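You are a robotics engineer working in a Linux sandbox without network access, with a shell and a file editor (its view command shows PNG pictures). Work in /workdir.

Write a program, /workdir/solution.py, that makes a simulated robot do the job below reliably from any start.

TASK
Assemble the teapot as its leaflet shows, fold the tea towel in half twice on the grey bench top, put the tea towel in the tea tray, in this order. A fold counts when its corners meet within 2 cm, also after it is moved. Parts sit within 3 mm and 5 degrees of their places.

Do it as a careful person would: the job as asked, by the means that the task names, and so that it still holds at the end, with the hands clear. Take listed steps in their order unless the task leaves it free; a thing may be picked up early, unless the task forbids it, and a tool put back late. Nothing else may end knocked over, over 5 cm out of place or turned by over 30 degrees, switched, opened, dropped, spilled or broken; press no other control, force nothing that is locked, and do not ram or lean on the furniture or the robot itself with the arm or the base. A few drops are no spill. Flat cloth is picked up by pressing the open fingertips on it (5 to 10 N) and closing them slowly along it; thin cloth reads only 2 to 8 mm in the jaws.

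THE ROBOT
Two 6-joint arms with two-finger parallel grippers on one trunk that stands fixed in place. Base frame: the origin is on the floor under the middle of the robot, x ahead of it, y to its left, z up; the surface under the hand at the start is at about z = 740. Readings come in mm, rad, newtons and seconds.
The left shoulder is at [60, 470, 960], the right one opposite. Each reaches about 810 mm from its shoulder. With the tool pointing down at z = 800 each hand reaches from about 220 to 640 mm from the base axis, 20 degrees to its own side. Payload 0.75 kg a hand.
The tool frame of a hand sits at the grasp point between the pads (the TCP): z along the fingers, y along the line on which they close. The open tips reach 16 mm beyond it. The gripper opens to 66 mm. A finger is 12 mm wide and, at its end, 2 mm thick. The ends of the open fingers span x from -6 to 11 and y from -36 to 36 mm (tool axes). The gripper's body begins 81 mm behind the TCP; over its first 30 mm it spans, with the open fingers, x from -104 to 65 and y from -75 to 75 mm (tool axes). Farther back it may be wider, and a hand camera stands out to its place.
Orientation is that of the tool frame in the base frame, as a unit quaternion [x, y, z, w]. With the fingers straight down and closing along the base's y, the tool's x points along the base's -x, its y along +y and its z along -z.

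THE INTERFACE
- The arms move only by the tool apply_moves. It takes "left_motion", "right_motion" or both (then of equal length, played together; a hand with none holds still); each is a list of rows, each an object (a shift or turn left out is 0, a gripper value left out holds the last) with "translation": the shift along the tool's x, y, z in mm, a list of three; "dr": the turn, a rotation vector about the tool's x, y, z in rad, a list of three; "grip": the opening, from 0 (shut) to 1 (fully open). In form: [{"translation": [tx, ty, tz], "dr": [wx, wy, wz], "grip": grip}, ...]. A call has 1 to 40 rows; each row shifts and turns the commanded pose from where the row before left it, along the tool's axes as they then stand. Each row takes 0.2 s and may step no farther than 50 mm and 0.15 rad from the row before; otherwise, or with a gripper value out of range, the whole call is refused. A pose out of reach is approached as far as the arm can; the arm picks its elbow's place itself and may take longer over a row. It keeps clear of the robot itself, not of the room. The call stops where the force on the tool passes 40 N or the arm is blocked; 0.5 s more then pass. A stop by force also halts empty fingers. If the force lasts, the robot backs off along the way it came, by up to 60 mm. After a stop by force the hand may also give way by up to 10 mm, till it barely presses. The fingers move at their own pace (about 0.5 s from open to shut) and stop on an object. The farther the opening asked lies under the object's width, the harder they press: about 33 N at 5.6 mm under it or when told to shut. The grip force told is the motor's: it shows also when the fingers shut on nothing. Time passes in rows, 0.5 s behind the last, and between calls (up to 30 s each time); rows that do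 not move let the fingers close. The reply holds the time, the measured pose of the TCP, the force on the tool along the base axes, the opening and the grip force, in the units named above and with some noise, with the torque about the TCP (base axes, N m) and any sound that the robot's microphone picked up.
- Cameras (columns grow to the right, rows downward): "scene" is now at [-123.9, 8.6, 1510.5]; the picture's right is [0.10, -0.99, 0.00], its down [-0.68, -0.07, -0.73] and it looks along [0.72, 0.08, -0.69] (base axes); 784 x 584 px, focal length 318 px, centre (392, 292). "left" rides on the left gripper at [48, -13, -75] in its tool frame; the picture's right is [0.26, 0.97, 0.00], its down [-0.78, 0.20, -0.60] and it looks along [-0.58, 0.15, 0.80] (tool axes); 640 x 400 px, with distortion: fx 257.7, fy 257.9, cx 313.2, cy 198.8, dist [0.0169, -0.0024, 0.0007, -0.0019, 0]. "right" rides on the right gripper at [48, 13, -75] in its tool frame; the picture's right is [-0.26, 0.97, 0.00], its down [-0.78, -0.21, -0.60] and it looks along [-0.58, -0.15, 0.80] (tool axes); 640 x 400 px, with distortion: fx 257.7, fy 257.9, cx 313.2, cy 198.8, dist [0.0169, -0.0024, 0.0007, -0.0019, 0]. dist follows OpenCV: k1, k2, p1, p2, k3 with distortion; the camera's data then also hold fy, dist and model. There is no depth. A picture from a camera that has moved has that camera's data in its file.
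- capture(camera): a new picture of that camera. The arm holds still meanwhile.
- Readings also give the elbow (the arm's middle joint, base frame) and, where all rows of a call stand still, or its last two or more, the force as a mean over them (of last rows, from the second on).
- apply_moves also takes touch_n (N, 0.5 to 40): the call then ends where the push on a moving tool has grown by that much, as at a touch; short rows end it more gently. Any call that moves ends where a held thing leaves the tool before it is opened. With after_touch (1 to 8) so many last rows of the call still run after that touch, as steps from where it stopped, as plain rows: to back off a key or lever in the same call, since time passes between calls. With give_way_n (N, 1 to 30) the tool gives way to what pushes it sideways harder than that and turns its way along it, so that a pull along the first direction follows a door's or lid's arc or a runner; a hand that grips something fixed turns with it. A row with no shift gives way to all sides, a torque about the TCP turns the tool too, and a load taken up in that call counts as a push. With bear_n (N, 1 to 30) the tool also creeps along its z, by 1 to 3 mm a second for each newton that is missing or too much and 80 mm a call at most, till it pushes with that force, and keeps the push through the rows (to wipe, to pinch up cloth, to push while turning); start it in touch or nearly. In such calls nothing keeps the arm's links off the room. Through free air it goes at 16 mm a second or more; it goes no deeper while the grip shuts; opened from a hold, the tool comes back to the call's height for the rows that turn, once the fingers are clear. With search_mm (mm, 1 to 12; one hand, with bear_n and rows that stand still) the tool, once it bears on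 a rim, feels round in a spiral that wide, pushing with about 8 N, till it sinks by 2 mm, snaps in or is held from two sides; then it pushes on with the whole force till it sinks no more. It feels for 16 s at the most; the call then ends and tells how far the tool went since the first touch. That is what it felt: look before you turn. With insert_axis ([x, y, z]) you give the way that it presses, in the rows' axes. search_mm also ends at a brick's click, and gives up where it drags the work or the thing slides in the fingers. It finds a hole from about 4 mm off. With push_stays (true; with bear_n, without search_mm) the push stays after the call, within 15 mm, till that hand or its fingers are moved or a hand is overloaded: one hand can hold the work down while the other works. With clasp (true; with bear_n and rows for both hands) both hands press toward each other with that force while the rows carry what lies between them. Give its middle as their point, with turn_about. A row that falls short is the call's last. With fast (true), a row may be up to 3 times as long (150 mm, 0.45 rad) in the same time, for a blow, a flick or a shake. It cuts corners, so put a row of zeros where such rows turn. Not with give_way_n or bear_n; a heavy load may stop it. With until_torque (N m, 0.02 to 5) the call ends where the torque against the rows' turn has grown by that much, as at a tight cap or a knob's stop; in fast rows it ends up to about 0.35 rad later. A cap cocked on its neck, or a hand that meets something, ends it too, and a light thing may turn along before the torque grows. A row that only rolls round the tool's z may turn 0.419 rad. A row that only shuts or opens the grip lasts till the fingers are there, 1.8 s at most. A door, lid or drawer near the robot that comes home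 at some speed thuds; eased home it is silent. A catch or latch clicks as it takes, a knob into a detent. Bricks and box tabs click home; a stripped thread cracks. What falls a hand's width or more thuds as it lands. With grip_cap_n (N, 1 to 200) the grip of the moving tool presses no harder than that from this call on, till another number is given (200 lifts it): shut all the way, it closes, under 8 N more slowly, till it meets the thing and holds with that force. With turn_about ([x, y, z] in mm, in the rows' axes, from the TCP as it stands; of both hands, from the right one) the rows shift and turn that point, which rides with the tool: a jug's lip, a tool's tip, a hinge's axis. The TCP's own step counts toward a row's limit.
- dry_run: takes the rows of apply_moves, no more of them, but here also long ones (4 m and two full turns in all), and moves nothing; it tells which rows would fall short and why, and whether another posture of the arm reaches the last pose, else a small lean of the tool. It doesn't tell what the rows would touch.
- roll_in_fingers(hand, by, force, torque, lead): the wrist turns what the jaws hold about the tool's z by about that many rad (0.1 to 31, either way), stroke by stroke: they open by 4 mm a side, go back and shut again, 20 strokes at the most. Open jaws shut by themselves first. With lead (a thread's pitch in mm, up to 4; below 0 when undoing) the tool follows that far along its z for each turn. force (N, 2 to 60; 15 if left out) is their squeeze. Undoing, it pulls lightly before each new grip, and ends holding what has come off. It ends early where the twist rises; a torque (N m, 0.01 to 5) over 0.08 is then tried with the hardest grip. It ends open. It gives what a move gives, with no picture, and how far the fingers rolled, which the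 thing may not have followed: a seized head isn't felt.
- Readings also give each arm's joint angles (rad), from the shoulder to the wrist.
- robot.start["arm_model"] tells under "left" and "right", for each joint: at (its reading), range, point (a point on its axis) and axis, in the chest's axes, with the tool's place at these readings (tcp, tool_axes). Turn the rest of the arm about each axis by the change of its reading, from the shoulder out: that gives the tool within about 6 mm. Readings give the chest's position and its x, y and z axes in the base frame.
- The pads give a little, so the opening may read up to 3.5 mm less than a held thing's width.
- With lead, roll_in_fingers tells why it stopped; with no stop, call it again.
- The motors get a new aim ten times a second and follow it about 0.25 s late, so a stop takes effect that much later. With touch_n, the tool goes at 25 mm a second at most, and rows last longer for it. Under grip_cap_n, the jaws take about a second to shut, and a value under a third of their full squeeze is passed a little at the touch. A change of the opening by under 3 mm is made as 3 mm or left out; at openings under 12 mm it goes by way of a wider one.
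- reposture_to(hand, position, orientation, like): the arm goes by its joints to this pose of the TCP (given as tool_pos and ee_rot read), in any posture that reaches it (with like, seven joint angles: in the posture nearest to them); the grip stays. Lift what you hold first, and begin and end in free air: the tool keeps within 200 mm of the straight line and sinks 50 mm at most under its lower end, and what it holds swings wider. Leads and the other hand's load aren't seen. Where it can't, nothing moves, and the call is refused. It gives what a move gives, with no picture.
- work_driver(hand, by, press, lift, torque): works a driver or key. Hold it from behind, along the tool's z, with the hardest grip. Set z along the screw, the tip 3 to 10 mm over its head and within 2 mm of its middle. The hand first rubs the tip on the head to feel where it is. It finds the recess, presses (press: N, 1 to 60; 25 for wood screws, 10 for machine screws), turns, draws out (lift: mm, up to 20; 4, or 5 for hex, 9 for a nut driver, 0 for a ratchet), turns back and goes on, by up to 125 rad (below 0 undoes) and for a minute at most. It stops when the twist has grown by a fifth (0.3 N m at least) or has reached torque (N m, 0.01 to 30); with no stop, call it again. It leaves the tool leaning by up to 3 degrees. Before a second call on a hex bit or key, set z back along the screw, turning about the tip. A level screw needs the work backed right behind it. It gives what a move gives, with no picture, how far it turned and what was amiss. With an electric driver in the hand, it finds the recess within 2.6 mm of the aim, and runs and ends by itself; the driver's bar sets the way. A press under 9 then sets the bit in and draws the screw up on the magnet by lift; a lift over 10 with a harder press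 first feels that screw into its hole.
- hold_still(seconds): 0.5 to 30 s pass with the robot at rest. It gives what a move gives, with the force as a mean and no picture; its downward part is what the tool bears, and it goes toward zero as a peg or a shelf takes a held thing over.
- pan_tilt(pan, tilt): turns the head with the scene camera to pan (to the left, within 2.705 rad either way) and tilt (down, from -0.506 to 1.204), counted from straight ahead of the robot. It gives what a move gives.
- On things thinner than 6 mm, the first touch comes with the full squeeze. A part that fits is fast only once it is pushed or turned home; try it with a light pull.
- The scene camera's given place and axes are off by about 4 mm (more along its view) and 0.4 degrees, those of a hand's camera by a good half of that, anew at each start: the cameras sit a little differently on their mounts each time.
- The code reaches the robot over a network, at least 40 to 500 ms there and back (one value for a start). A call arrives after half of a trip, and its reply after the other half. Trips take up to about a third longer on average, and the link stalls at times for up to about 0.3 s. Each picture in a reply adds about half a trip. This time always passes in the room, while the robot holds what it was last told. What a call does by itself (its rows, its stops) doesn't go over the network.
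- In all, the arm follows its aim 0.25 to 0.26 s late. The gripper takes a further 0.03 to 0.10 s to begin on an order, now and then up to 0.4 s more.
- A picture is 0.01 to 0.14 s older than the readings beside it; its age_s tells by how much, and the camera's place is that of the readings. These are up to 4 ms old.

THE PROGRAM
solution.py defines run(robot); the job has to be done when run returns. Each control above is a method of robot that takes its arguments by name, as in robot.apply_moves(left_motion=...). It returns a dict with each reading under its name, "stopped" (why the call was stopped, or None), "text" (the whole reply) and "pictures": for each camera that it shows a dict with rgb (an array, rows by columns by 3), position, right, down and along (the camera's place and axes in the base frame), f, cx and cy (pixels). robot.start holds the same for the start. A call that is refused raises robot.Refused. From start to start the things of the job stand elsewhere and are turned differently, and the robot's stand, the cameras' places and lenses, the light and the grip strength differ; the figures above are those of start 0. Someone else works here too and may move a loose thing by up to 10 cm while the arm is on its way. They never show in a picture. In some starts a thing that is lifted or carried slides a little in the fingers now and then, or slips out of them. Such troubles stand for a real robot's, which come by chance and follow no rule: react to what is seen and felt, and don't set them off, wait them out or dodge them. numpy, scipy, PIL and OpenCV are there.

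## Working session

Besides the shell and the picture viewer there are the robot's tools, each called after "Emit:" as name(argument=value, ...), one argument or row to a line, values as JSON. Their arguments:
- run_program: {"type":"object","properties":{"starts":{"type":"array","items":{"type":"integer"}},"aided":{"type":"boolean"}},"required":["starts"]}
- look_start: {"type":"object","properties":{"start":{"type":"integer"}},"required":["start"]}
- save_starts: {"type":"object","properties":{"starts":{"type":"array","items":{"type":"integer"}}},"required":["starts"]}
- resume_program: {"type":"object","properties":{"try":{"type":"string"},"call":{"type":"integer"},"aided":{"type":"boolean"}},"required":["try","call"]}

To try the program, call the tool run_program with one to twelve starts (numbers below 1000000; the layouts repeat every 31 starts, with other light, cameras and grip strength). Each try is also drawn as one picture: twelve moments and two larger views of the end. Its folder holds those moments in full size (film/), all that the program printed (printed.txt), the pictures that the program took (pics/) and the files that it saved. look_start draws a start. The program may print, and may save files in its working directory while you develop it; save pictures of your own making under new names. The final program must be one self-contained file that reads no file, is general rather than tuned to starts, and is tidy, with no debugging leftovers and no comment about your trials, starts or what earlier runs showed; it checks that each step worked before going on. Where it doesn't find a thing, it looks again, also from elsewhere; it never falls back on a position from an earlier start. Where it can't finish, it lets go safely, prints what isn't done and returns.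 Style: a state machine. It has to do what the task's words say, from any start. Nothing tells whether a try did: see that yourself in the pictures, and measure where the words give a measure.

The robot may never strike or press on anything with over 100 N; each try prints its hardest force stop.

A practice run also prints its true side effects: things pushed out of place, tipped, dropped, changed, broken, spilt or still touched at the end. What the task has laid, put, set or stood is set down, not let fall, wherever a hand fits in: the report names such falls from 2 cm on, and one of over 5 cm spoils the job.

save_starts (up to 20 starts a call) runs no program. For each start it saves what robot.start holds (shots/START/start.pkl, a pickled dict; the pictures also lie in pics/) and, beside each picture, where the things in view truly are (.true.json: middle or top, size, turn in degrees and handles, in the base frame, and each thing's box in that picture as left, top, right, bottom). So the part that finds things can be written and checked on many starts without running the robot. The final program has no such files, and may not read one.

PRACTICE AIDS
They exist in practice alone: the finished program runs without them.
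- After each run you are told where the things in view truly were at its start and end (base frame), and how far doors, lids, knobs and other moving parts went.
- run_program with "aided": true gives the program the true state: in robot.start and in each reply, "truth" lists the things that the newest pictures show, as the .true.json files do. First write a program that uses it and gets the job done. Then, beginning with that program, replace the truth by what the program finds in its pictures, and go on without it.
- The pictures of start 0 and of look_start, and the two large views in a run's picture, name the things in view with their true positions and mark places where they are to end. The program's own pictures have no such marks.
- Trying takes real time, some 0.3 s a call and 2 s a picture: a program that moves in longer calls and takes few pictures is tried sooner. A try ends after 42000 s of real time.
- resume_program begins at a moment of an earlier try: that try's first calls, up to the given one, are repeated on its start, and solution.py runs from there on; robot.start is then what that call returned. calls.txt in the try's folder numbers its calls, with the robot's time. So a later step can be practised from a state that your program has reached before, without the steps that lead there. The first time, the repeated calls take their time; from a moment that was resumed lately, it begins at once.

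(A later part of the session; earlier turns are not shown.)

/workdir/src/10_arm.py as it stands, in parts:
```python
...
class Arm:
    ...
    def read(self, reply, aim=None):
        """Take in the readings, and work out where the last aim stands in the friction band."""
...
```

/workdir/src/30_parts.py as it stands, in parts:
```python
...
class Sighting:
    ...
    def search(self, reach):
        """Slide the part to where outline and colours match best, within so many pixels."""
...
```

View /tmp/m.png

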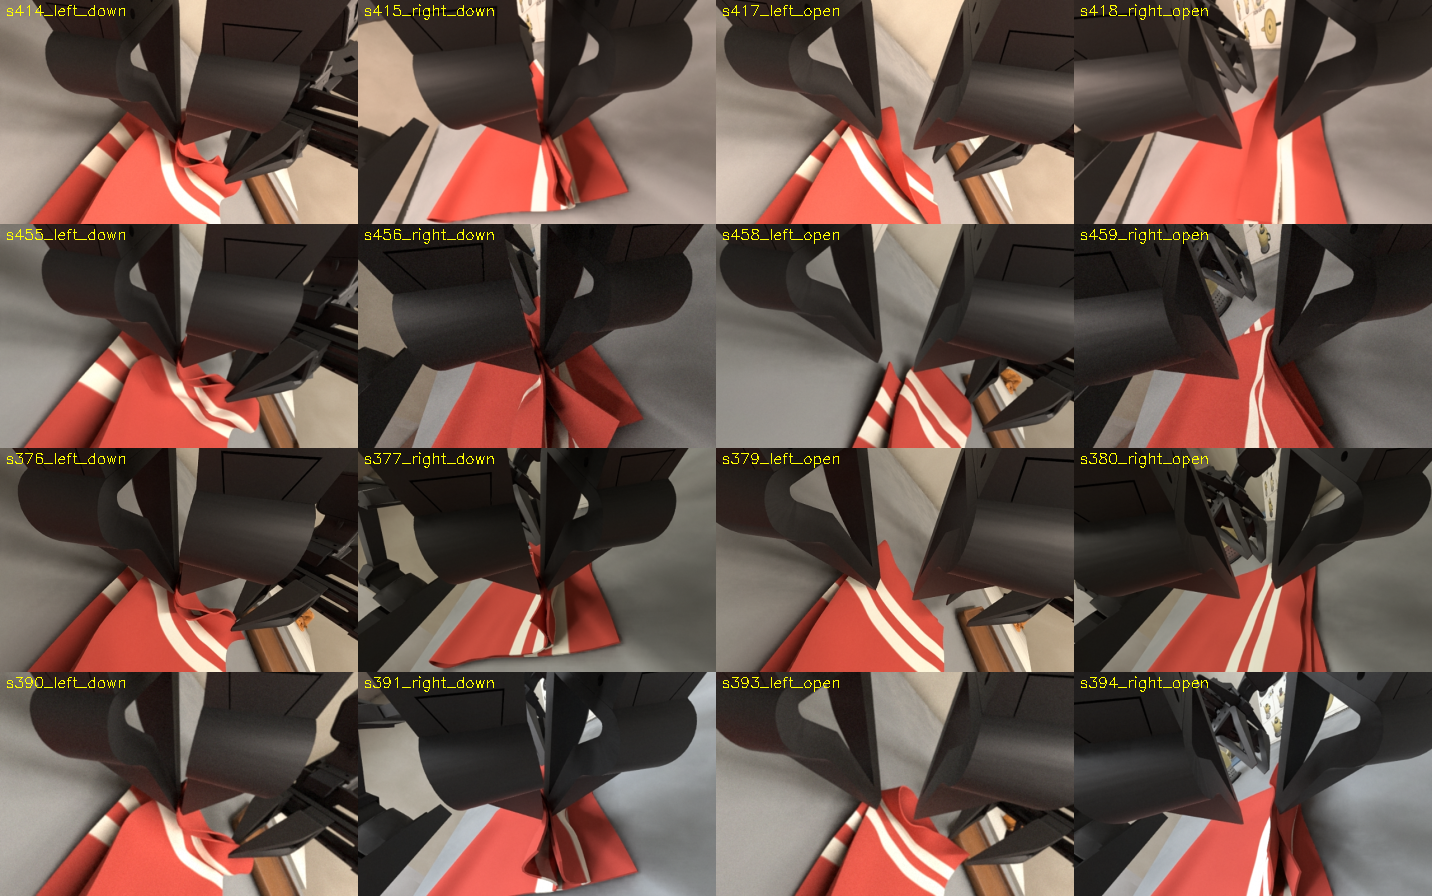

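```bash
cd /workdir && cat > dev/sc.py <<'E'
import sys,re,glob,numpy as np
# scoop geometry in the strip's frame, relative to the left tips at the tent
for d in sys.argv[1:]:
    L=open(d+'/log.txt').read().split('\n');seen=None
    for l in L:
        m=re.search(r'\] SEE \[.*?\] (\S+)',l)
        if m: ang=np.radians((float(m[1])+90)%180-90);R=np.array([[np.cos(ang),-np.sin(ang),0],[np.sin(ang),np.cos(ang),0],[0,0,1]])
        m=re.search(r'corner -1 -1 (\S+) \[(.*?)\]',l)
        if m: seen=np.array(m[2].split(),float);mer=m[1]
        m=re.match(r'\[(\d+) \d+\] (tent|under|scooped) .*?TRUE (\[\[.*?\]\]) top (\S+)',l)
        if m:
            c=np.array(eval(m[3]),float);t=[np.array(eval(x)) for x in re.findall(r'array\((\[.*?\])\)',l)]
            f=lambda p:str(((p-o)@R).round().astype(int).tolist()).replace(' ','')
            if m[2]=='tent': o=np.r_[t[0][:2],740];s=f"{d[5:].replace('start','')} Lz{t[0][2]-740:.0f} c{f(c[2])}{f(c[3])} seen{f(seen)[:-3] if seen is not None else ''}]"
            elif m[2]=='under': s+=f" under{f(t[1])}"
            else: print(s,f"shut{f(t[1])} c{f(c[2])}{f(c[3])} span {np.linalg.norm(t[0]-t[1]):.0f}",re.findall(r'\), ([\d.]+)\)',l)[-1])
E
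python dev/sc.py runs/055* runs/057*
```

```text
055_31 Lz64 c[-26,-95,1][-21,-101,3] seen[-27,-95] under[10,-67,17] shut[-3,-58,20] c[-23,-85,28][-16,-90,31] span 82 2.6
055_32 Lz66 c[-28,-96,1][-22,-101,4] seen[-25,-95] under[12,-68,17] shut[-1,-59,18] c[-22,-86,28][-16,-91,29] span 86 2.7
055_33 Lz59 c[-21,-100,1][-15,-105,6] seen[-25,-90] under[14,-62,16] shut[0,-55,16] c[-20,-89,20][-11,-95,26] span 80 2.5
055_34 Lz78 c[-27,-87,1][-20,-93,3] seen[-25,-88] under[12,-60,16] shut[-4,-50,18] c[-22,-80,24][-17,-87,25] span 79 2.3
055_38 Lz63 c[-21,-63,1][-17,-100,1] seen[-19,-95] under[17,-68,19] shut[3,-60,19] c[-14,-71,13][-11,-91,26] span 84 2.5
055_39 Lz60 c[-23,-96,1][-17,-102,4] seen[-21,-90] under[10,-62,17] shut[1,-55,17] c[-20,-86,24][-16,-92,25] span 80 2.5
055_40 Lz79 c[-25,-88,1][-20,-92,3] seen[-22,-91] under[14,-64,17] shut[0,-56,17] c[-19,-83,26][-14,-86,29] span 84 2.6
055_41 Lz64 c[-21,-91,1][-16,-95,5] seen[-21,-91] under[12,-62,17] shut[2,-54,16] c[-15,-81,24][-11,-87,25] span 80 2.2
055_45 Lz63 c[-22,-99,1][-17,-104,4] seen[-23,-91] under[14,-64,17] shut[-2,-55,18] c[-16,-88,25][-13,-92,26] span 80 2.5
057_43 Lz65 c[-29,-91,1][-26,-95,2] seen[-32,-92] under[6,-64,17] shut[-10,-56,18] c[-23,-83,15][-22,-87,21] span 82 2.3
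057_47 Lz78 c[-28,-88,1][-22,-96,5] seen[-26,-85] under[10,-56,17] shut[-2,-49,15] c[-24,-83,20][-13,-90,25] span 77 2.5
057_48 Lz64 c[-25,-98,1][-21,-103,3] seen[-25,-87] under[12,-58,17] shut[-1,-51,17] c[-24,-92,18][-14,-97,24] span 76 2.5
057_49 Lz62 c[-21,-96,1][-17,-103,5] seen[-21,-94] under[13,-63,17] shut[0,-55,17] c[-17,-87,16][-14,-91,21] span 83 2.8
057_51 Lz65 c[-21,-92,1][-18,-100,3] seen[-22,-85] under[17,-57,19] shut[4,-48,19] c[-20,-87,1][-11,-92,25] span 74 1.8
057_51 Lz63 c[-21,-92,1][-17,-98,4] seen[-19,-75] under[19,-42,19] shut[7,-33,20] c[-19,-87,15][-12,-93,21] span 61 2.4
057_52 Lz65 c[-22,-94,1][-16,-101,3] seen[-20,-83] under[17,-56,17] shut[4,-44,20] c[-20,-85,24][-11,-92,28] span 69 2.3
057_53 Lz66 c[-22,-95,1][-17,-99,3] seen[-24,-92] under[12,-63,17] shut[-3,-54,18] c[-18,-87,20][-14,-92,21] span 81 2.5
057_54 Lz64 c[-24,-95,1][-19,-100,4] seen[-24,-87] under[11,-59,17] shut[-3,-49,16] c[-23,-86,20][-16,-93,22] span 74 2.4
057_59 Lz64 c[-22,-91,1][-18,-97,5] seen[-26,-87] under[11,-57,17] shut[-2,-51,14] c[-16,-83,15][-13,-88,17] span 78 2.6
057_60 Lz65 c[-24,-95,1][-20,-100,5] seen[-27,-96] under[10,-68,17] shut[-4,-59,17] c[-20,-85,25][-16,-89,27] span 85 2.5
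```

```bash
cd /workdir && ls && wc -l src/*.py && cat src/85_folding.py
```

```text
build.py
dev
log.txt
pics
runs
shots
solution.py
src
start0
tab.py
   63 src/00_head.py
  232 src/10_arm.py
  130 src/20_view.py
  203 src/30_parts.py
   65 src/40_calib.py
  167 src/50_bench.py
   39 src/60_grasp.py
  110 src/70_worker.py
  266 src/75_assembly.py
   85 src/80_cloth.py
  164 src/82_handwork.py
  249 src/85_folding.py
  145 src/90_job.py
 1918 total
# ---------------------------------------------------------------- folding the towel

class FirstFold(Handwork):
    """Both hands pinch the middles of the short edges, lift the towel so that it hangs doubled, and lay it down."""

    LIFT = 168

    def free_place(self, cloth):
        """Where the open towel should lie: where it is, unless it touches the tray or the teapot."""
        footprints = self.bench.footprints()[len(SIGHT_LINE):]
        if cloth.clearance(footprints) > 3:
            return cloth
        return max((cloth.shifted(by) for by in product(range(-20, 41, 10), range(-50, 51, 5))),
                   key=lambda place: min(place.clearance(footprints), 22) - length(place.middle - cloth.middle) / 10)

    def grasp(self, arm, cloth):
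        """The hand's pose at its end of the towel, leaning or farther in where things stand close."""
        obstacles = self.bench.obstacles()
        poses = (pressing(cloth.point(-arm.sign * (FLAT[0] / 2 - inside), 0),
                          tool_axes(cloth.angle + np.pi * (arm.sign < 0), lean * DEG))
                 for inside in (15, 22, 30) for lean in ((-15, -25, -5, 5, 15) if arm.sign > 0 else (0, -10, 10, -20, 20)))
        gap, pose = first_ample(poses, lambda pose: leeway(arm, [pose, raised(pose, 70), raised(pose, self.LIFT)],
                                                           self.GAP, obstacles), 14)
        if gap < 4:
            raise StepFailed(f"the {arm.side} hand has no room at the tea towel's edge")
        return pose

    def laying(self, cloth, grasps, strip):
        """Each hand's poses for laying down the strip: in the air, trailing its edges, at the crease and beyond it."""
        turn, back = rot_z(strip.angle - cloth.angle), np.clip(strip.middle[0] - 250, 100, 130)
        way = (-back, self.LIFT), (8 - back, 145), (-55, 108), (54, 8), (108, 6)
        return {arm: [(strip.point(0, ahead, height) + turn @ (point - cloth.middle), turn @ axes) for ahead, height in way]
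                for arm, (point, axes) in grasps.items()}

    def place(self, cloth, grasps):
        obstacles, footprints = self.bench.obstacles(), self.bench.footprints()
        strips = [Cloth(at_height((x, cloth.middle[1] + y), BENCH + CLOTH), angle * DEG, STRIP)
                  for x in range(330, 431, 20) for y in range(-120, 121, 10) for angle in range(-90, -54, 7)]
        strips.sort(key=lambda strip: abs(strip.middle[1]) / 50 + abs(strip.middle[0] - 390) / 20 - strip.angle * 20
                    - min(strip.clearance(footprints), 35))
        gap, strip = first_ample(strips[:200], lambda strip: min(
            leeway(arm, poses, 26, obstacles) for arm, poses in self.laying(cloth, grasps, strip).items()), 16)
        dbg("strip place", gap, strip.middle, strip.angle / DEG, strip.clearance(footprints))  #DBG
        if gap < 4:
            raise StepFailed("there is no room to lay down the tea towel")
        return strip

    def run(self, cloth):
        worker, arms = self.worker, self.worker.arms
        worker.grip(arms, self.GAP, grip_cap_n=200)
        middles = []
        for arm in arms:
            view = self.look_at(arm, raised(self.grasp(arm, cloth), 120), [cloth.corner(-arm.sign, side) for side in (1, -1)])
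            middles.append(np.mean([find_corner(view, cloth, -arm.sign, side).corner(-arm.sign, side)
                                    for side in (1, -1)], axis=0))
        cloth = Cloth(np.mean(middles, axis=0), bearing(middles[1] - middles[0]), FLAT)
        grasps = {arm: self.grasp(arm, cloth) for arm in arms}
        strip = self.place(cloth, grasps)
        above, *landing, beyond = in_step(self.laying(cloth, grasps, strip))
        worker.together({arm: raised(grasps[arm], 60) for arm in arms}, step=20)
        self.pinch(grasps)
        dbg_snap(worker, "left right", "pinched")  #DBG
        worker.together({arm: raised(grasps[arm], self.LIFT) for arm in arms}, step=12)
        dbg_snap(worker, "left right", "hanging")  #DBG
        self.check_hold(arms)
        worker.together(above, step=15)
        worker.together(*landing, step=12)
        dbg_snap(worker, "left right", "laid")  #DBG
        worker.stroke({arm: 10 * strip.across for arm in arms}, [10, 18, 26])
        worker.together(beyond, {arm: raised(beyond[arm], 50) for arm in arms}, step=8)
        return strip


class SecondFold(Handwork):
    """The left hand lifts the near end of the crease, the right one takes both layers under it by their faces,
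    and together they draw the strip closer and lay this end on the far one."""

    GAP, BITE, OVERHANG, SPAN = 44, 25, 37, 78

    def lifting(self, strip):
        """The left hand's poses: across the crease, with the end lifted like a tent, and let down again."""
        spot = strip.corner(-1, 1) + 17 * strip.along - 4 * strip.across + UP
        choices = ([pressing(spot, tool_axes(strip.angle, max(lean + 15, 10) * DEG)),
                    tips_at(spot - 38 * strip.across + 70 * UP, tool_axes(strip.angle, lean * DEG, slant * DEG)),
                    tips_at(spot - 10 * strip.across + 33 * UP, tool_axes(strip.angle, lean * DEG, (slant - 10) * DEG))]
                   for lean, slant in ((-15, 30), (-10, 31), (-5, 33), (0, 36), (5, 40)))
        return self.easiest(self.worker.left, choices)

    def scooping(self, strip):
        """The right hand's poses as its lower finger comes up to the lifted end and slides under it."""
        def poses(lean):
            axes = tool_axes(strip.angle + np.pi / 2, lean * DEG, 40 * DEG)
            spot = strip.corner(-1, -1) - self.GAP / 2 * axes[:, 1]
            return [tips_at(spot + rot_z(strip.angle) @ point, axes)
                    for point in ((-26, 35, 45), (-22, 35, 13), (-12, 35, 4.5), (20, 32, 3.5))]

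        return self.easiest(self.worker.right, map(poses, (20, 25, 30)))

    def holding(self, packet, behind, height, slant):
        """Both hands' poses with the held corners so far behind and above those that they are to meet."""
        left, right = self.worker.arms
        spot = packet.corner(1, -1) - (self.BITE + behind) * packet.along + self.OVERHANG * packet.across + height * UP
        lefts = ([tips_at(spot + self.SPAN * packet.across + 8 * UP, tool_axes(packet.angle, lean * DEG, tilt * DEG))]
                 for tilt in (48, 41) for lean in range(-5, 31, 5))
        rights = ([tips_at(spot, tool_axes(packet.angle + np.pi / 2, lean * DEG, slant * DEG))] for lean in (20, 25, 30, 35))
        return {left: self.easiest(left, lefts)[0], right: self.easiest(right, rights)[0]}

    def places(self):
        """Where the strip should lie to be taken, and where the folded packet will lie."""
        left, right = self.worker.arms
        obstacles, footprints = self.bench.obstacles(), self.bench.footprints()
        pairs = []
        for angle, x, y, near in product(range(-55, 11, 5), (370, 390, 410), range(-100, 121, 10), (350, 330)):
            packet = Cloth(at_height((x, y), BENCH + CLOTH), angle * DEG, PACKET)
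            strip = packet._replace(size=STRIP)
            strip = strip.shifted(strip.along * (near - strip.corner(-1, -1)[0]) / strip.along[0])
            free = min(strip.clearance(footprints), packet.clearance(footprints), 30)
            if free > 5:
                pairs.append((abs(angle + 33) / 5 + abs(y) / 20 + abs(x - 400) / 20 - near / 5 - free, strip, packet))
        pairs.sort(key=lambda pair: pair[0])

        def measure(pair):
            _, strip, packet = pair
            ends = [self.holding(packet, 220, 210, -15), self.holding(packet, -35, 30, -35)]
            lefts = self.lifting(strip.shifted((0, -12))) + [end[left] for end in ends]
            rights = self.scooping(strip.shifted((0, 15))) + [end[right] for end in ends]
            return min(leeway(left, lefts, self.GAP, obstacles), leeway(right, rights, self.GAP, obstacles))

        gap, (_, strip, packet) = first_ample(pairs[:1500], measure, 15)
        dbg("fold place", gap, strip.middle, packet.middle, strip.angle / DEG, (strip.middle - packet.middle) @ strip.across, strip.clearance(footprints), packet.clearance(footprints))  #DBG
        if gap < 4:
            raise StepFailed("there is no room for the second fold")
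        return strip, packet

    def take(self, strip):
        worker, (left, right) = self.worker, self.worker.arms
        if min(arm.inverse(pose)[2] for arm, poses in ((left, self.lifting(strip)), (right, self.scooping(strip)))
               for pose in poses) < 20 * DEG:
            raise StepFailed("the end of the tea towel is out of reach")
        worker.grip(worker.arms, self.GAP, grip_cap_n=200)
        view = self.look_at(left, raised(self.lifting(strip)[0], 70), [strip.corner(-1, 1)])
        strip = find_corner(view, strip, -1, 1, height=7)
        grasp, tent, lowered = self.lifting(strip)
        worker.move(left, raised(grasp, 35), step=15)
        self.pinch({left: grasp})
        worker.move(left, raised(grasp, 8), tent, step=8)
        for deeper in (0, 5, 10):
            self.check_hold([left])
            worker.travel(right, self.scooping(strip)[0])
            strip = find_corner(worker.hand_view(right), strip, -1, -1, least=0.45)
            dbg_snap(worker, "right", "tent")  #DBG
            way = self.scooping(strip.shifted(deeper * (strip.across + strip.along / 2)))
            worker.move(right, *way[1:], step=5)
            dbg_snap(worker, "right", "under")  #DBG
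            worker.move(left, lowered, step=8)
            self.shut([right], 8, drift=0.5)
            dbg_snap(worker, "left right", "scooped")  #DBG
            if right.opening > TWO_LAYERS:
                return
            worker.stroke({right: -self.GAP / 2 * right.pose[1][:, 1]}, [15, 30, self.GAP])
            worker.move(right, way[1], way[0], step=8)
            worker.move(left, tent, step=8)
        raise StepFailed("the right hand does not get both layers")

    def find_far_end(self, packet):
        """The packet in line with the far corner, as the right hand's camera shows it from halfway over."""
        origin = packet.corner(1, -1) - 245 * packet.along
        for aside in (0, 20, 40):
            guess = packet.shifted(-aside * packet.across)
            self.worker.together(self.holding(guess, 95, 135, -5), step=10)
            dbg_snap(self.worker, "right", "near")  #DBG
            with suppress(StepFailed):
                corner = find_corner(self.worker.hand_view(self.worker.right), guess, 1, -1, 45, least=0.7).corner(1, -1)
                packet = packet._replace(angle=bearing(corner - origin))
                return packet.shifted(corner - packet.corner(1, -1))
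        return packet

    def lay(self, packet):
        worker, (left, right) = self.worker, self.worker.arms
        worker.together({arm: raised(arm.pose, 25) for arm in worker.arms}, self.holding(packet, 220, 210, -15), step=13)
        dbg_snap(worker, "scene left right", "top")  #DBG
        self.check_hold(worker.arms)
        worker.together(self.holding(packet, 160, 180, -15), step=10)
        packet = self.find_far_end(packet)
        worker.together(*(self.holding(packet, *point) for point in ((50, 100, -10), (20, 60, -22), (7, 28, -35), (7, 30, -35))), step=9)
        dbg_snap(worker, "left right", "down")  #DBG
        worker.stroke({left: 10 * left.pose[1][:, 1] + 6 * UP, right: 11 * packet.along + 2 * UP}, [7, 13, 19, 25])
        dbg_snap(worker, "left right", "open")  #DBG
        worker.together({left: (left.pose[0] - 40 * left.pose[1][:, 2], left.pose[1]),
                         right: self.holding(packet, -35, 30, -30)[right]}, step=6)
        dbg_snap(worker, "right", "free")  #DBG
        worker.together({arm: (arm.pose[0] + [-25, 45 * arm.sign, 40], arm.pose[1]) for arm in worker.arms})
        return packet


class Tow(Handwork):
    """The right hand pinches the packet's closed corner, where all its layers join, and draws it over the tray's rim."""

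    INSIDE = 19
    DIAGONAL = np.arctan2(PACKET[1], -PACKET[0])

    @property
    def berth(self):
        """The packet as it lies in the tray, with the closed corner at the far right."""
        tray = self.bench.tray
        return Cloth(at_height(tray.mean(0), TRAY_FLOOR + CLOTH), bearing(tray[0] - tray[1]), PACKET)

    def is_home(self, packet):
        dbg("home", [inset(self.bench.tray, packet.corner(*corner)) for corner in SQUARE[:, :2]])  #DBG
        return min(inset(self.bench.tray, packet.corner(*corner)) for corner in SQUARE[:, :2]) > 10

    def holding(self, point, heading):
        """The hand's pose with its jaws at a point and closing along the heading."""
        arm, obstacles = self.worker.right, self.bench.obstacles()
        poses = (pressing(point, tool_axes(heading + np.pi / 2, lean * DEG, -5 * DEG)) for lean in (0, 10, -10, 20, 30))
        return first_ample(poses, lambda pose: leeway(arm, [raised(pose, 45)], self.GAP, obstacles), 20)

    def place(self):
        """Where the packet should lie beside the tray, with the closed corner pointing at it."""
        berth, footprints = self.berth, self.bench.footprints()
        packet = Cloth(at_height(berth.middle, BENCH + CLOTH), berth.angle + 80 * DEG - self.DIAGONAL, PACKET)
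        places = (packet.shifted(berth.point(along, -aside) - packet.corner(-1, 1))
                  for aside in (140, 160, 190) for along in range(50, -80, -10))
        return first_ample(places, lambda place: place.clearance(footprints), 15)[1]

    def run(self, packet):
        worker, arm, berth = self.worker, self.worker.right, self.berth
        heading = packet.angle + self.DIAGONAL
        worker.grip([arm], self.GAP, grip_cap_n=200)
        gap, above = self.holding(packet.corner(-1, 1) + 70 * UP, heading)
        if gap < 4:
            raise StepFailed("the right hand cannot take the folded tea towel")
        packet = find_corner(self.look_at(arm, above, [packet.corner(-1, 1)]), packet, -1, 1, height=8)
        spot = packet.corner(-1, 1) - self.INSIDE * direction(heading) + UP
        grasp = self.holding(spot, heading)[1]
        worker.move(arm, raised(grasp, 40), step=15)
        self.pinch({arm: grasp})
        dbg_snap(worker, "right", "pinched")  #DBG
        near = np.clip(berth.middle[0] - 320, 0, 80)
        way = [(near, -30, 30, 80), (near, 45, 30, 95), (near / 2 - 25, 78, 28, 125), (-50, 74, 22, 140), (-73, 64, 8, 150)]
        poses = [self.holding(berth.point(*point), berth.angle + turn * DEG)[1] for *point, turn in way]
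        worker.move(arm, raised(grasp, 34), *poses[:2], step=10)
        dbg_snap(worker, "scene right", "towing")  #DBG
        self.check_hold([arm])
        worker.move(arm, *poses[2:], step=10)
        dbg_snap(worker, "right", "towed")  #DBG
        worker.stroke({arm: -10 * arm.pose[1][:, 1]}, arm.opening + np.array([7, 14, 21]))
        worker.shift(arm, 60 * UP, step=8)
        return berth
```

```bash
cd /workdir && cat src/90_job.py && cat src/82_handwork.py
```

```text
# ---------------------------------------------------------------- the job

class Job:
    """The state machine. Each state does one step, checks it and returns the next state."""

    STEPS = "assemble the teapot", "fold the tea towel", "fold it again", "put it in the tea tray"
    TRIES = 6

    def __init__(self, robot):
        self.worker = worker = Worker(robot)
        self.assembly = Assembly(worker)
        self.first_fold, self.second_fold, self.tow = FirstFold(worker), SecondFold(worker), Tow(worker)
        self.towel = self.goal = None
        self.to_do = list(self.STEPS)
        self.failures = self.slides = 0
        self.on_failure = self.survey

    def run(self):
        state = self.survey
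        while state:
            dbg("STATE", state.__name__); dbg_job(self, state)  #DBG
            try:
                state = state()
            except (StepFailed, self.worker.robot.Refused) as failure:
                print(f"{state.__name__}: {failure}")
                dbg("FAILED", failure)  #DBG
                self.failures += 1
                state = None if state == self.give_up else self.on_failure if self.failures < self.TRIES else self.give_up
        print("Not done: " + "; ".join(self.to_do) if self.to_do else "All done.")

    def reached(self, steps_left):
        """Note that the job has got this far."""
        if steps_left < len(self.to_do):
            del self.to_do[:len(self.to_do) - steps_left]
            self.failures = self.slides = 0

    def overview(self):
        return self.worker.overview(max(self.failures - 1, 0))

    def survey(self):
        self.worker.survey(self.failures % 3)
        self.failures, self.on_failure = 0, self.look_for_parts
        return self.pick_part

    def look_for_parts(self):
        assembly = self.assembly
        if assembly.holding():
            assembly.put_back()
        elif assembly.over_seat():
            assembly.release(assembly.seat)
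            return self.check_part
        assembly.hold = None
        assembly.look_around(self.overview())
        return self.pick_part

    def pick_part(self):
        self.assembly.plan()
        self.assembly.pick()
        return self.seat_part if self.assembly.goal is None else self.hand_over

    def hand_over(self):
        self.assembly.set_down()
        return self.pick_part

    def seat_part(self):
        self.assembly.carry()
        self.assembly.insert()
        return self.check_part

    def check_part(self):
        if not self.assembly.check_seat():
            self.failures += 1
            return self.pick_part if self.failures < self.TRIES else self.give_up
        self.failures = 0
        if len(self.assembly.built) < len(PARTS):
            return self.pick_part
        self.reached(3)
        self.on_failure = self.let_go_of_towel
        return self.look_at_towel

    def look_at_towel(self):
        """See what shape the towel is in and where it lies, and choose the step that follows from that."""
        scene = self.overview()
        dbg_snap(self.worker, "scene", "see")  #DBG
        with suppress(StepFailed):
            self.assembly.find_stack(scene)
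        self.towel = towel = find_towel(scene, self.worker.bench, self.towel.angle if self.towel else -np.pi / 2)
        if towel.size == FLAT:
            self.goal, near, step = self.first_fold.free_place(towel), 8, self.fold_once
        elif towel.size == STRIP:
            self.reached(2)
            self.goal, near, step = self.second_fold.places()[0], 18, self.take_end
        elif towel.middle[2] < TRAY_FLOOR:
            self.reached(1)
            self.goal, near, step = self.tow.place(), 25, self.put_in_tray
        elif not self.tow.is_home(towel):
            self.goal, near, step = self.tow.berth, 0, self.give_up
        else:
            self.reached(0)
            return self.check_teapot
        return step if towel.is_near(self.goal, near, near / 2 * DEG) or self.slides >= 4 else self.slide_towel

    def slide_towel(self):
        self.slides += 1
        self.towel = self.tow.slide(self.towel, self.goal)
        return self.look_at_towel

    def fold_once(self):
        self.towel = self.first_fold.run(self.towel)
        return self.look_at_towel

    def take_end(self):
        self.second_fold.take(self.towel)
        return self.fold_again

    def fold_again(self):
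        self.towel = self.second_fold.lay(self.second_fold.places()[1])
        return self.look_at_towel

    def put_in_tray(self):
        self.towel = self.tow.run(self.towel)
        return self.look_at_towel

    def check_teapot(self):
        """See that the teapot still stands complete."""
        self.to_do, self.on_failure = [self.STEPS[0]], self.check_teapot
        self.assembly.check_complete(self.overview())
        self.reached(0)

    def let_go_of_towel(self):
        self.slides = 0
        self.tow.let_go()
        return self.look_at_towel

    def give_up(self):
        if self.assembly.holding():
            self.assembly.put_back()
        if self.towel:
            self.tow.let_go()
        self.worker.park(*self.worker.arms)


def run(robot):
    return dbg_run(robot)  #DBG
    Job(robot).run()
# ---------------------------------------------------------------- handling the towel

TWO_LAYERS = 2.0    # Jaws shut on two layers of the towel read more than this.


def holds_cloth(arm):
    return 0.8 < arm.opening < 16


def pressing(point, axes):
    """The pose with the fingertips' lower corners at a point."""
    return tips_at(point + 6 * abs(axes[2, 0]) * UP, axes)


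def leeway(arm, poses, opening, obstacles):
    """The least room round the hand in these poses; below zero if one is out of reach."""
    if not all(map(arm.reaches, poses)):
        return -100.0
    return min(room(arm, pose, opening, obstacles) for pose in poses)


def first_ample(options, measure, ample):
    """The first option that measures this much, or else the best of them."""
    best = -np.inf, None
    for option in options:
        value = measure(option)
        if value > best[0]:
            best = value, option
        if value >= ample:
            break
    return best


def glide(cloth, goal, footprints):
    """The places that the cloth passes on its way to the goal, bowed so as to keep clear of things."""
    shift, turn = goal.middle - cloth.middle, wrap(goal.angle - cloth.angle)
    shares = np.linspace(0, 1, int(max(length(shift) / 25, abs(turn) / 0.15)) + 2)

    def way(bow):
        return [Cloth(cloth.middle + shift * t + bow * 4 * t * (1 - t), cloth.angle + turn * t, cloth.size)
                for t in shares]

    return way(max(np.mgrid[-100:101:20, -100:101:20, 0:1].reshape(3, -1).T, key=lambda bow: sum(
        min(place.clearance(footprints), 20) for place in way(bow)) - length(bow) / 10))


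class Handwork:
    """Pressing, sliding and pinching cloth."""

    GAP, SPREAD = 48, 56    # the jaws' opening before a pinch, and while sliding

    def __init__(self, worker):
        self.worker, self.bench = worker, worker.bench

    def easiest(self, arm, choices):
        """The first of these sets of poses that leaves the elbow well bent and the hand free, or else the best."""
        obstacles = self.bench.obstacles()
        return first_ample(choices, lambda poses: min(
            min(arm.inverse(pose)[2] / DEG - 38, room(arm, pose, self.GAP, obstacles) - 16) for pose in poses), 0)[1]

    def look_at(self, arm, pose, points):
        """A picture from near this pose, taken where the fingers do not hide the points."""
        view, obstacles = self.worker.hand_view(arm), self.bench.obstacles()
        points = np.concatenate([point + SQUARE * [size, size, 0] for point in points for size in (10, 30)])
        ahead = unit(at_height(-pose[1][:, 0], 0))

        def shown(pose):
            share = view.shows(view.tool[0] + (points - pose[0]) @ pose[1] @ view.tool[1].T).mean()
            return share + min(leeway(arm, [pose], arm.opening, obstacles) / 15 - 1, 0)

        poses = ((pose[0] + far * ahead + high * UP, pose[1]) for high in (0, 40) for far in (0, 25, 50, 75, -25))
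        self.worker.travel(arm, first_ample(poses, shown, 1)[1])
        return self.worker.hand_view(arm)

    def press(self, poses):
        self.worker.together({arm: raised(pose, 15) for arm, pose in poses.items()}, step=12)
        self.worker.together({arm: raised(pose, 1.5) for arm, pose in poses.items()}, step=3)
        self.worker.press(list(poses), 7)
        dbg("pressed", [(a.pose[0] - p[0], a.force) for a, p in poses.items()])  #DBG

    def shut(self, arms, steps, drift=0.0):
        """Close the jaws slowly on the cloth. drift: how much of their travel the hand follows sideways."""
        gap = max(arm.opening for arm in arms)
        try:
            self.worker.stroke({arm: drift * gap * arm.pose[1][:, 1] for arm in arms}, np.linspace(gap, 0, steps + 1)[1:])
        except StepFailed:
            pass    # Cloth that buckles between the closing jaws stops the call as a lost thing would.
        self.worker.grip(arms, 0, grip_cap_n=200)
        dbg("shut", [a.opening for a in arms], dbg_true("towel"))  #DBG

    @staticmethod
    def check_hold(arms):
        if not all(map(holds_cloth, arms)):
            raise StepFailed("the tea towel is not in the fingers")

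    def pinch(self, poses):
        self.press(poses)
        self.shut(list(poses), int(max(arm.opening for arm in poses) / 3.2))
        self.check_hold(poses)

    def let_go(self):
        """Lower any cloth that the hands hold, open them and lift them clear."""
        worker = self.worker
        holders = list(filter(holds_cloth, worker.arms))
        if holders:
            worker.together({arm: raised(arm.pose, min(BENCH + 25 - tips_of(arm.pose)[2], 0)) for arm in holders}, step=12)
        worker.grip(worker.arms, 20, 32, 44)
        worker.together({arm: (arm.pose[0] + [0, 20 * arm.sign, 60], arm.pose[1]) for arm in worker.arms}, step=12)

    def strokes_of(self, arm, places, spots):
        """The ways in which a hand can press on a spot of the cloth and go along with it, longest first."""
        obstacles, halfway = self.bench.obstacles(), places[len(places) // 2]

        def poses(spot, turn):
            lean = 0
            for place in places:
                heading = bearing(halfway.point(*spot) - arm.shoulder) + turn * DEG + place.angle - halfway.angle
                for lean in range(lean, 46, 5):
                    pose = pressing(place.point(*spot), tool_axes(heading, lean * DEG))
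                    if arm.reaches(raised(pose, 50)) and leeway(arm, [pose], self.SPREAD, obstacles) > 15:
                        yield pose
                        break
                else:
                    return

        turns = sorted(range(-105, 106, 15), key=abs)
        return sorted((list(poses(spot, turn)) for spot in spots for turn in turns), key=len, reverse=True)

    def strokes(self, cloth, goal):
        """Each hand's poses for sliding the cloth. The strip would kink under one hand, the open towel is pulled."""
        left, right = self.worker.arms
        places = glide(cloth, goal, self.bench.footprints())

        def apart(pair):
            return room(left, pair[0], self.SPREAD, hand_points(pair[1], self.SPREAD)) > 15

        if cloth.size == STRIP:
            pairs = product(self.strokes_of(left, places, [(-150, 0), (-120, 0)])[:20],
                            self.strokes_of(right, places, [(110, 0), (110, -32), (85, -32), (60, -32)])[:12])
            both = first_ample((list(takewhile(apart, zip(*pair))) for pair in pairs), len, len(places))[1]
            strokes = dict(zip((left, right), zip(*both)))
        else:
            lead = np.sign((goal.middle - cloth.middle) @ cloth.along)
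            spots = [(spot * lead, 0) for spot in ((130, 90, 50) if cloth.size == FLAT else (0, 30, -30))]
            options = [(arm, self.strokes_of(arm, places, spots)[0]) for arm in (right, left)]
            strokes = dict([max(options, key=lambda option: len(option[1]))])
        dbg("slide", [(a.side, len(p)) for a, p in strokes.items()], len(places), goal.middle, goal.angle / DEG, min([p.clearance(self.bench.footprints()) for p in places[1:]]))  #DBG
        if not strokes or min(map(len, strokes.values())) < 2:
            raise StepFailed("no hand can slide the tea towel")
        return strokes, places[min(map(len, strokes.values())) - 1]

    def slide(self, cloth, goal):
        """Push the cloth toward the goal under the fingertips, as far as one stroke goes; returns where that is."""
        worker = self.worker
        strokes, reached = self.strokes(cloth, goal)
        worker.grip(list(strokes), self.SPREAD)
        for arm, poses in strokes.items():
            worker.travel(arm, raised(poses[0], 45))
        self.press({arm: poses[0] for arm, poses in strokes.items()})
        worker.together(*in_step({arm: [raised(pose, arm.pose[0][2] - poses[0][0][2]) for pose in poses[1:]]
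                                  for arm, poses in strokes.items()}), step=10)
        dbg("slid", [(a.force, a.pose[0] - p[-1][0]) for a, p in strokes.items()])  #DBG
        worker.together({arm: raised(arm.pose, 50) for arm in strokes}, step=12)
        return reached
```

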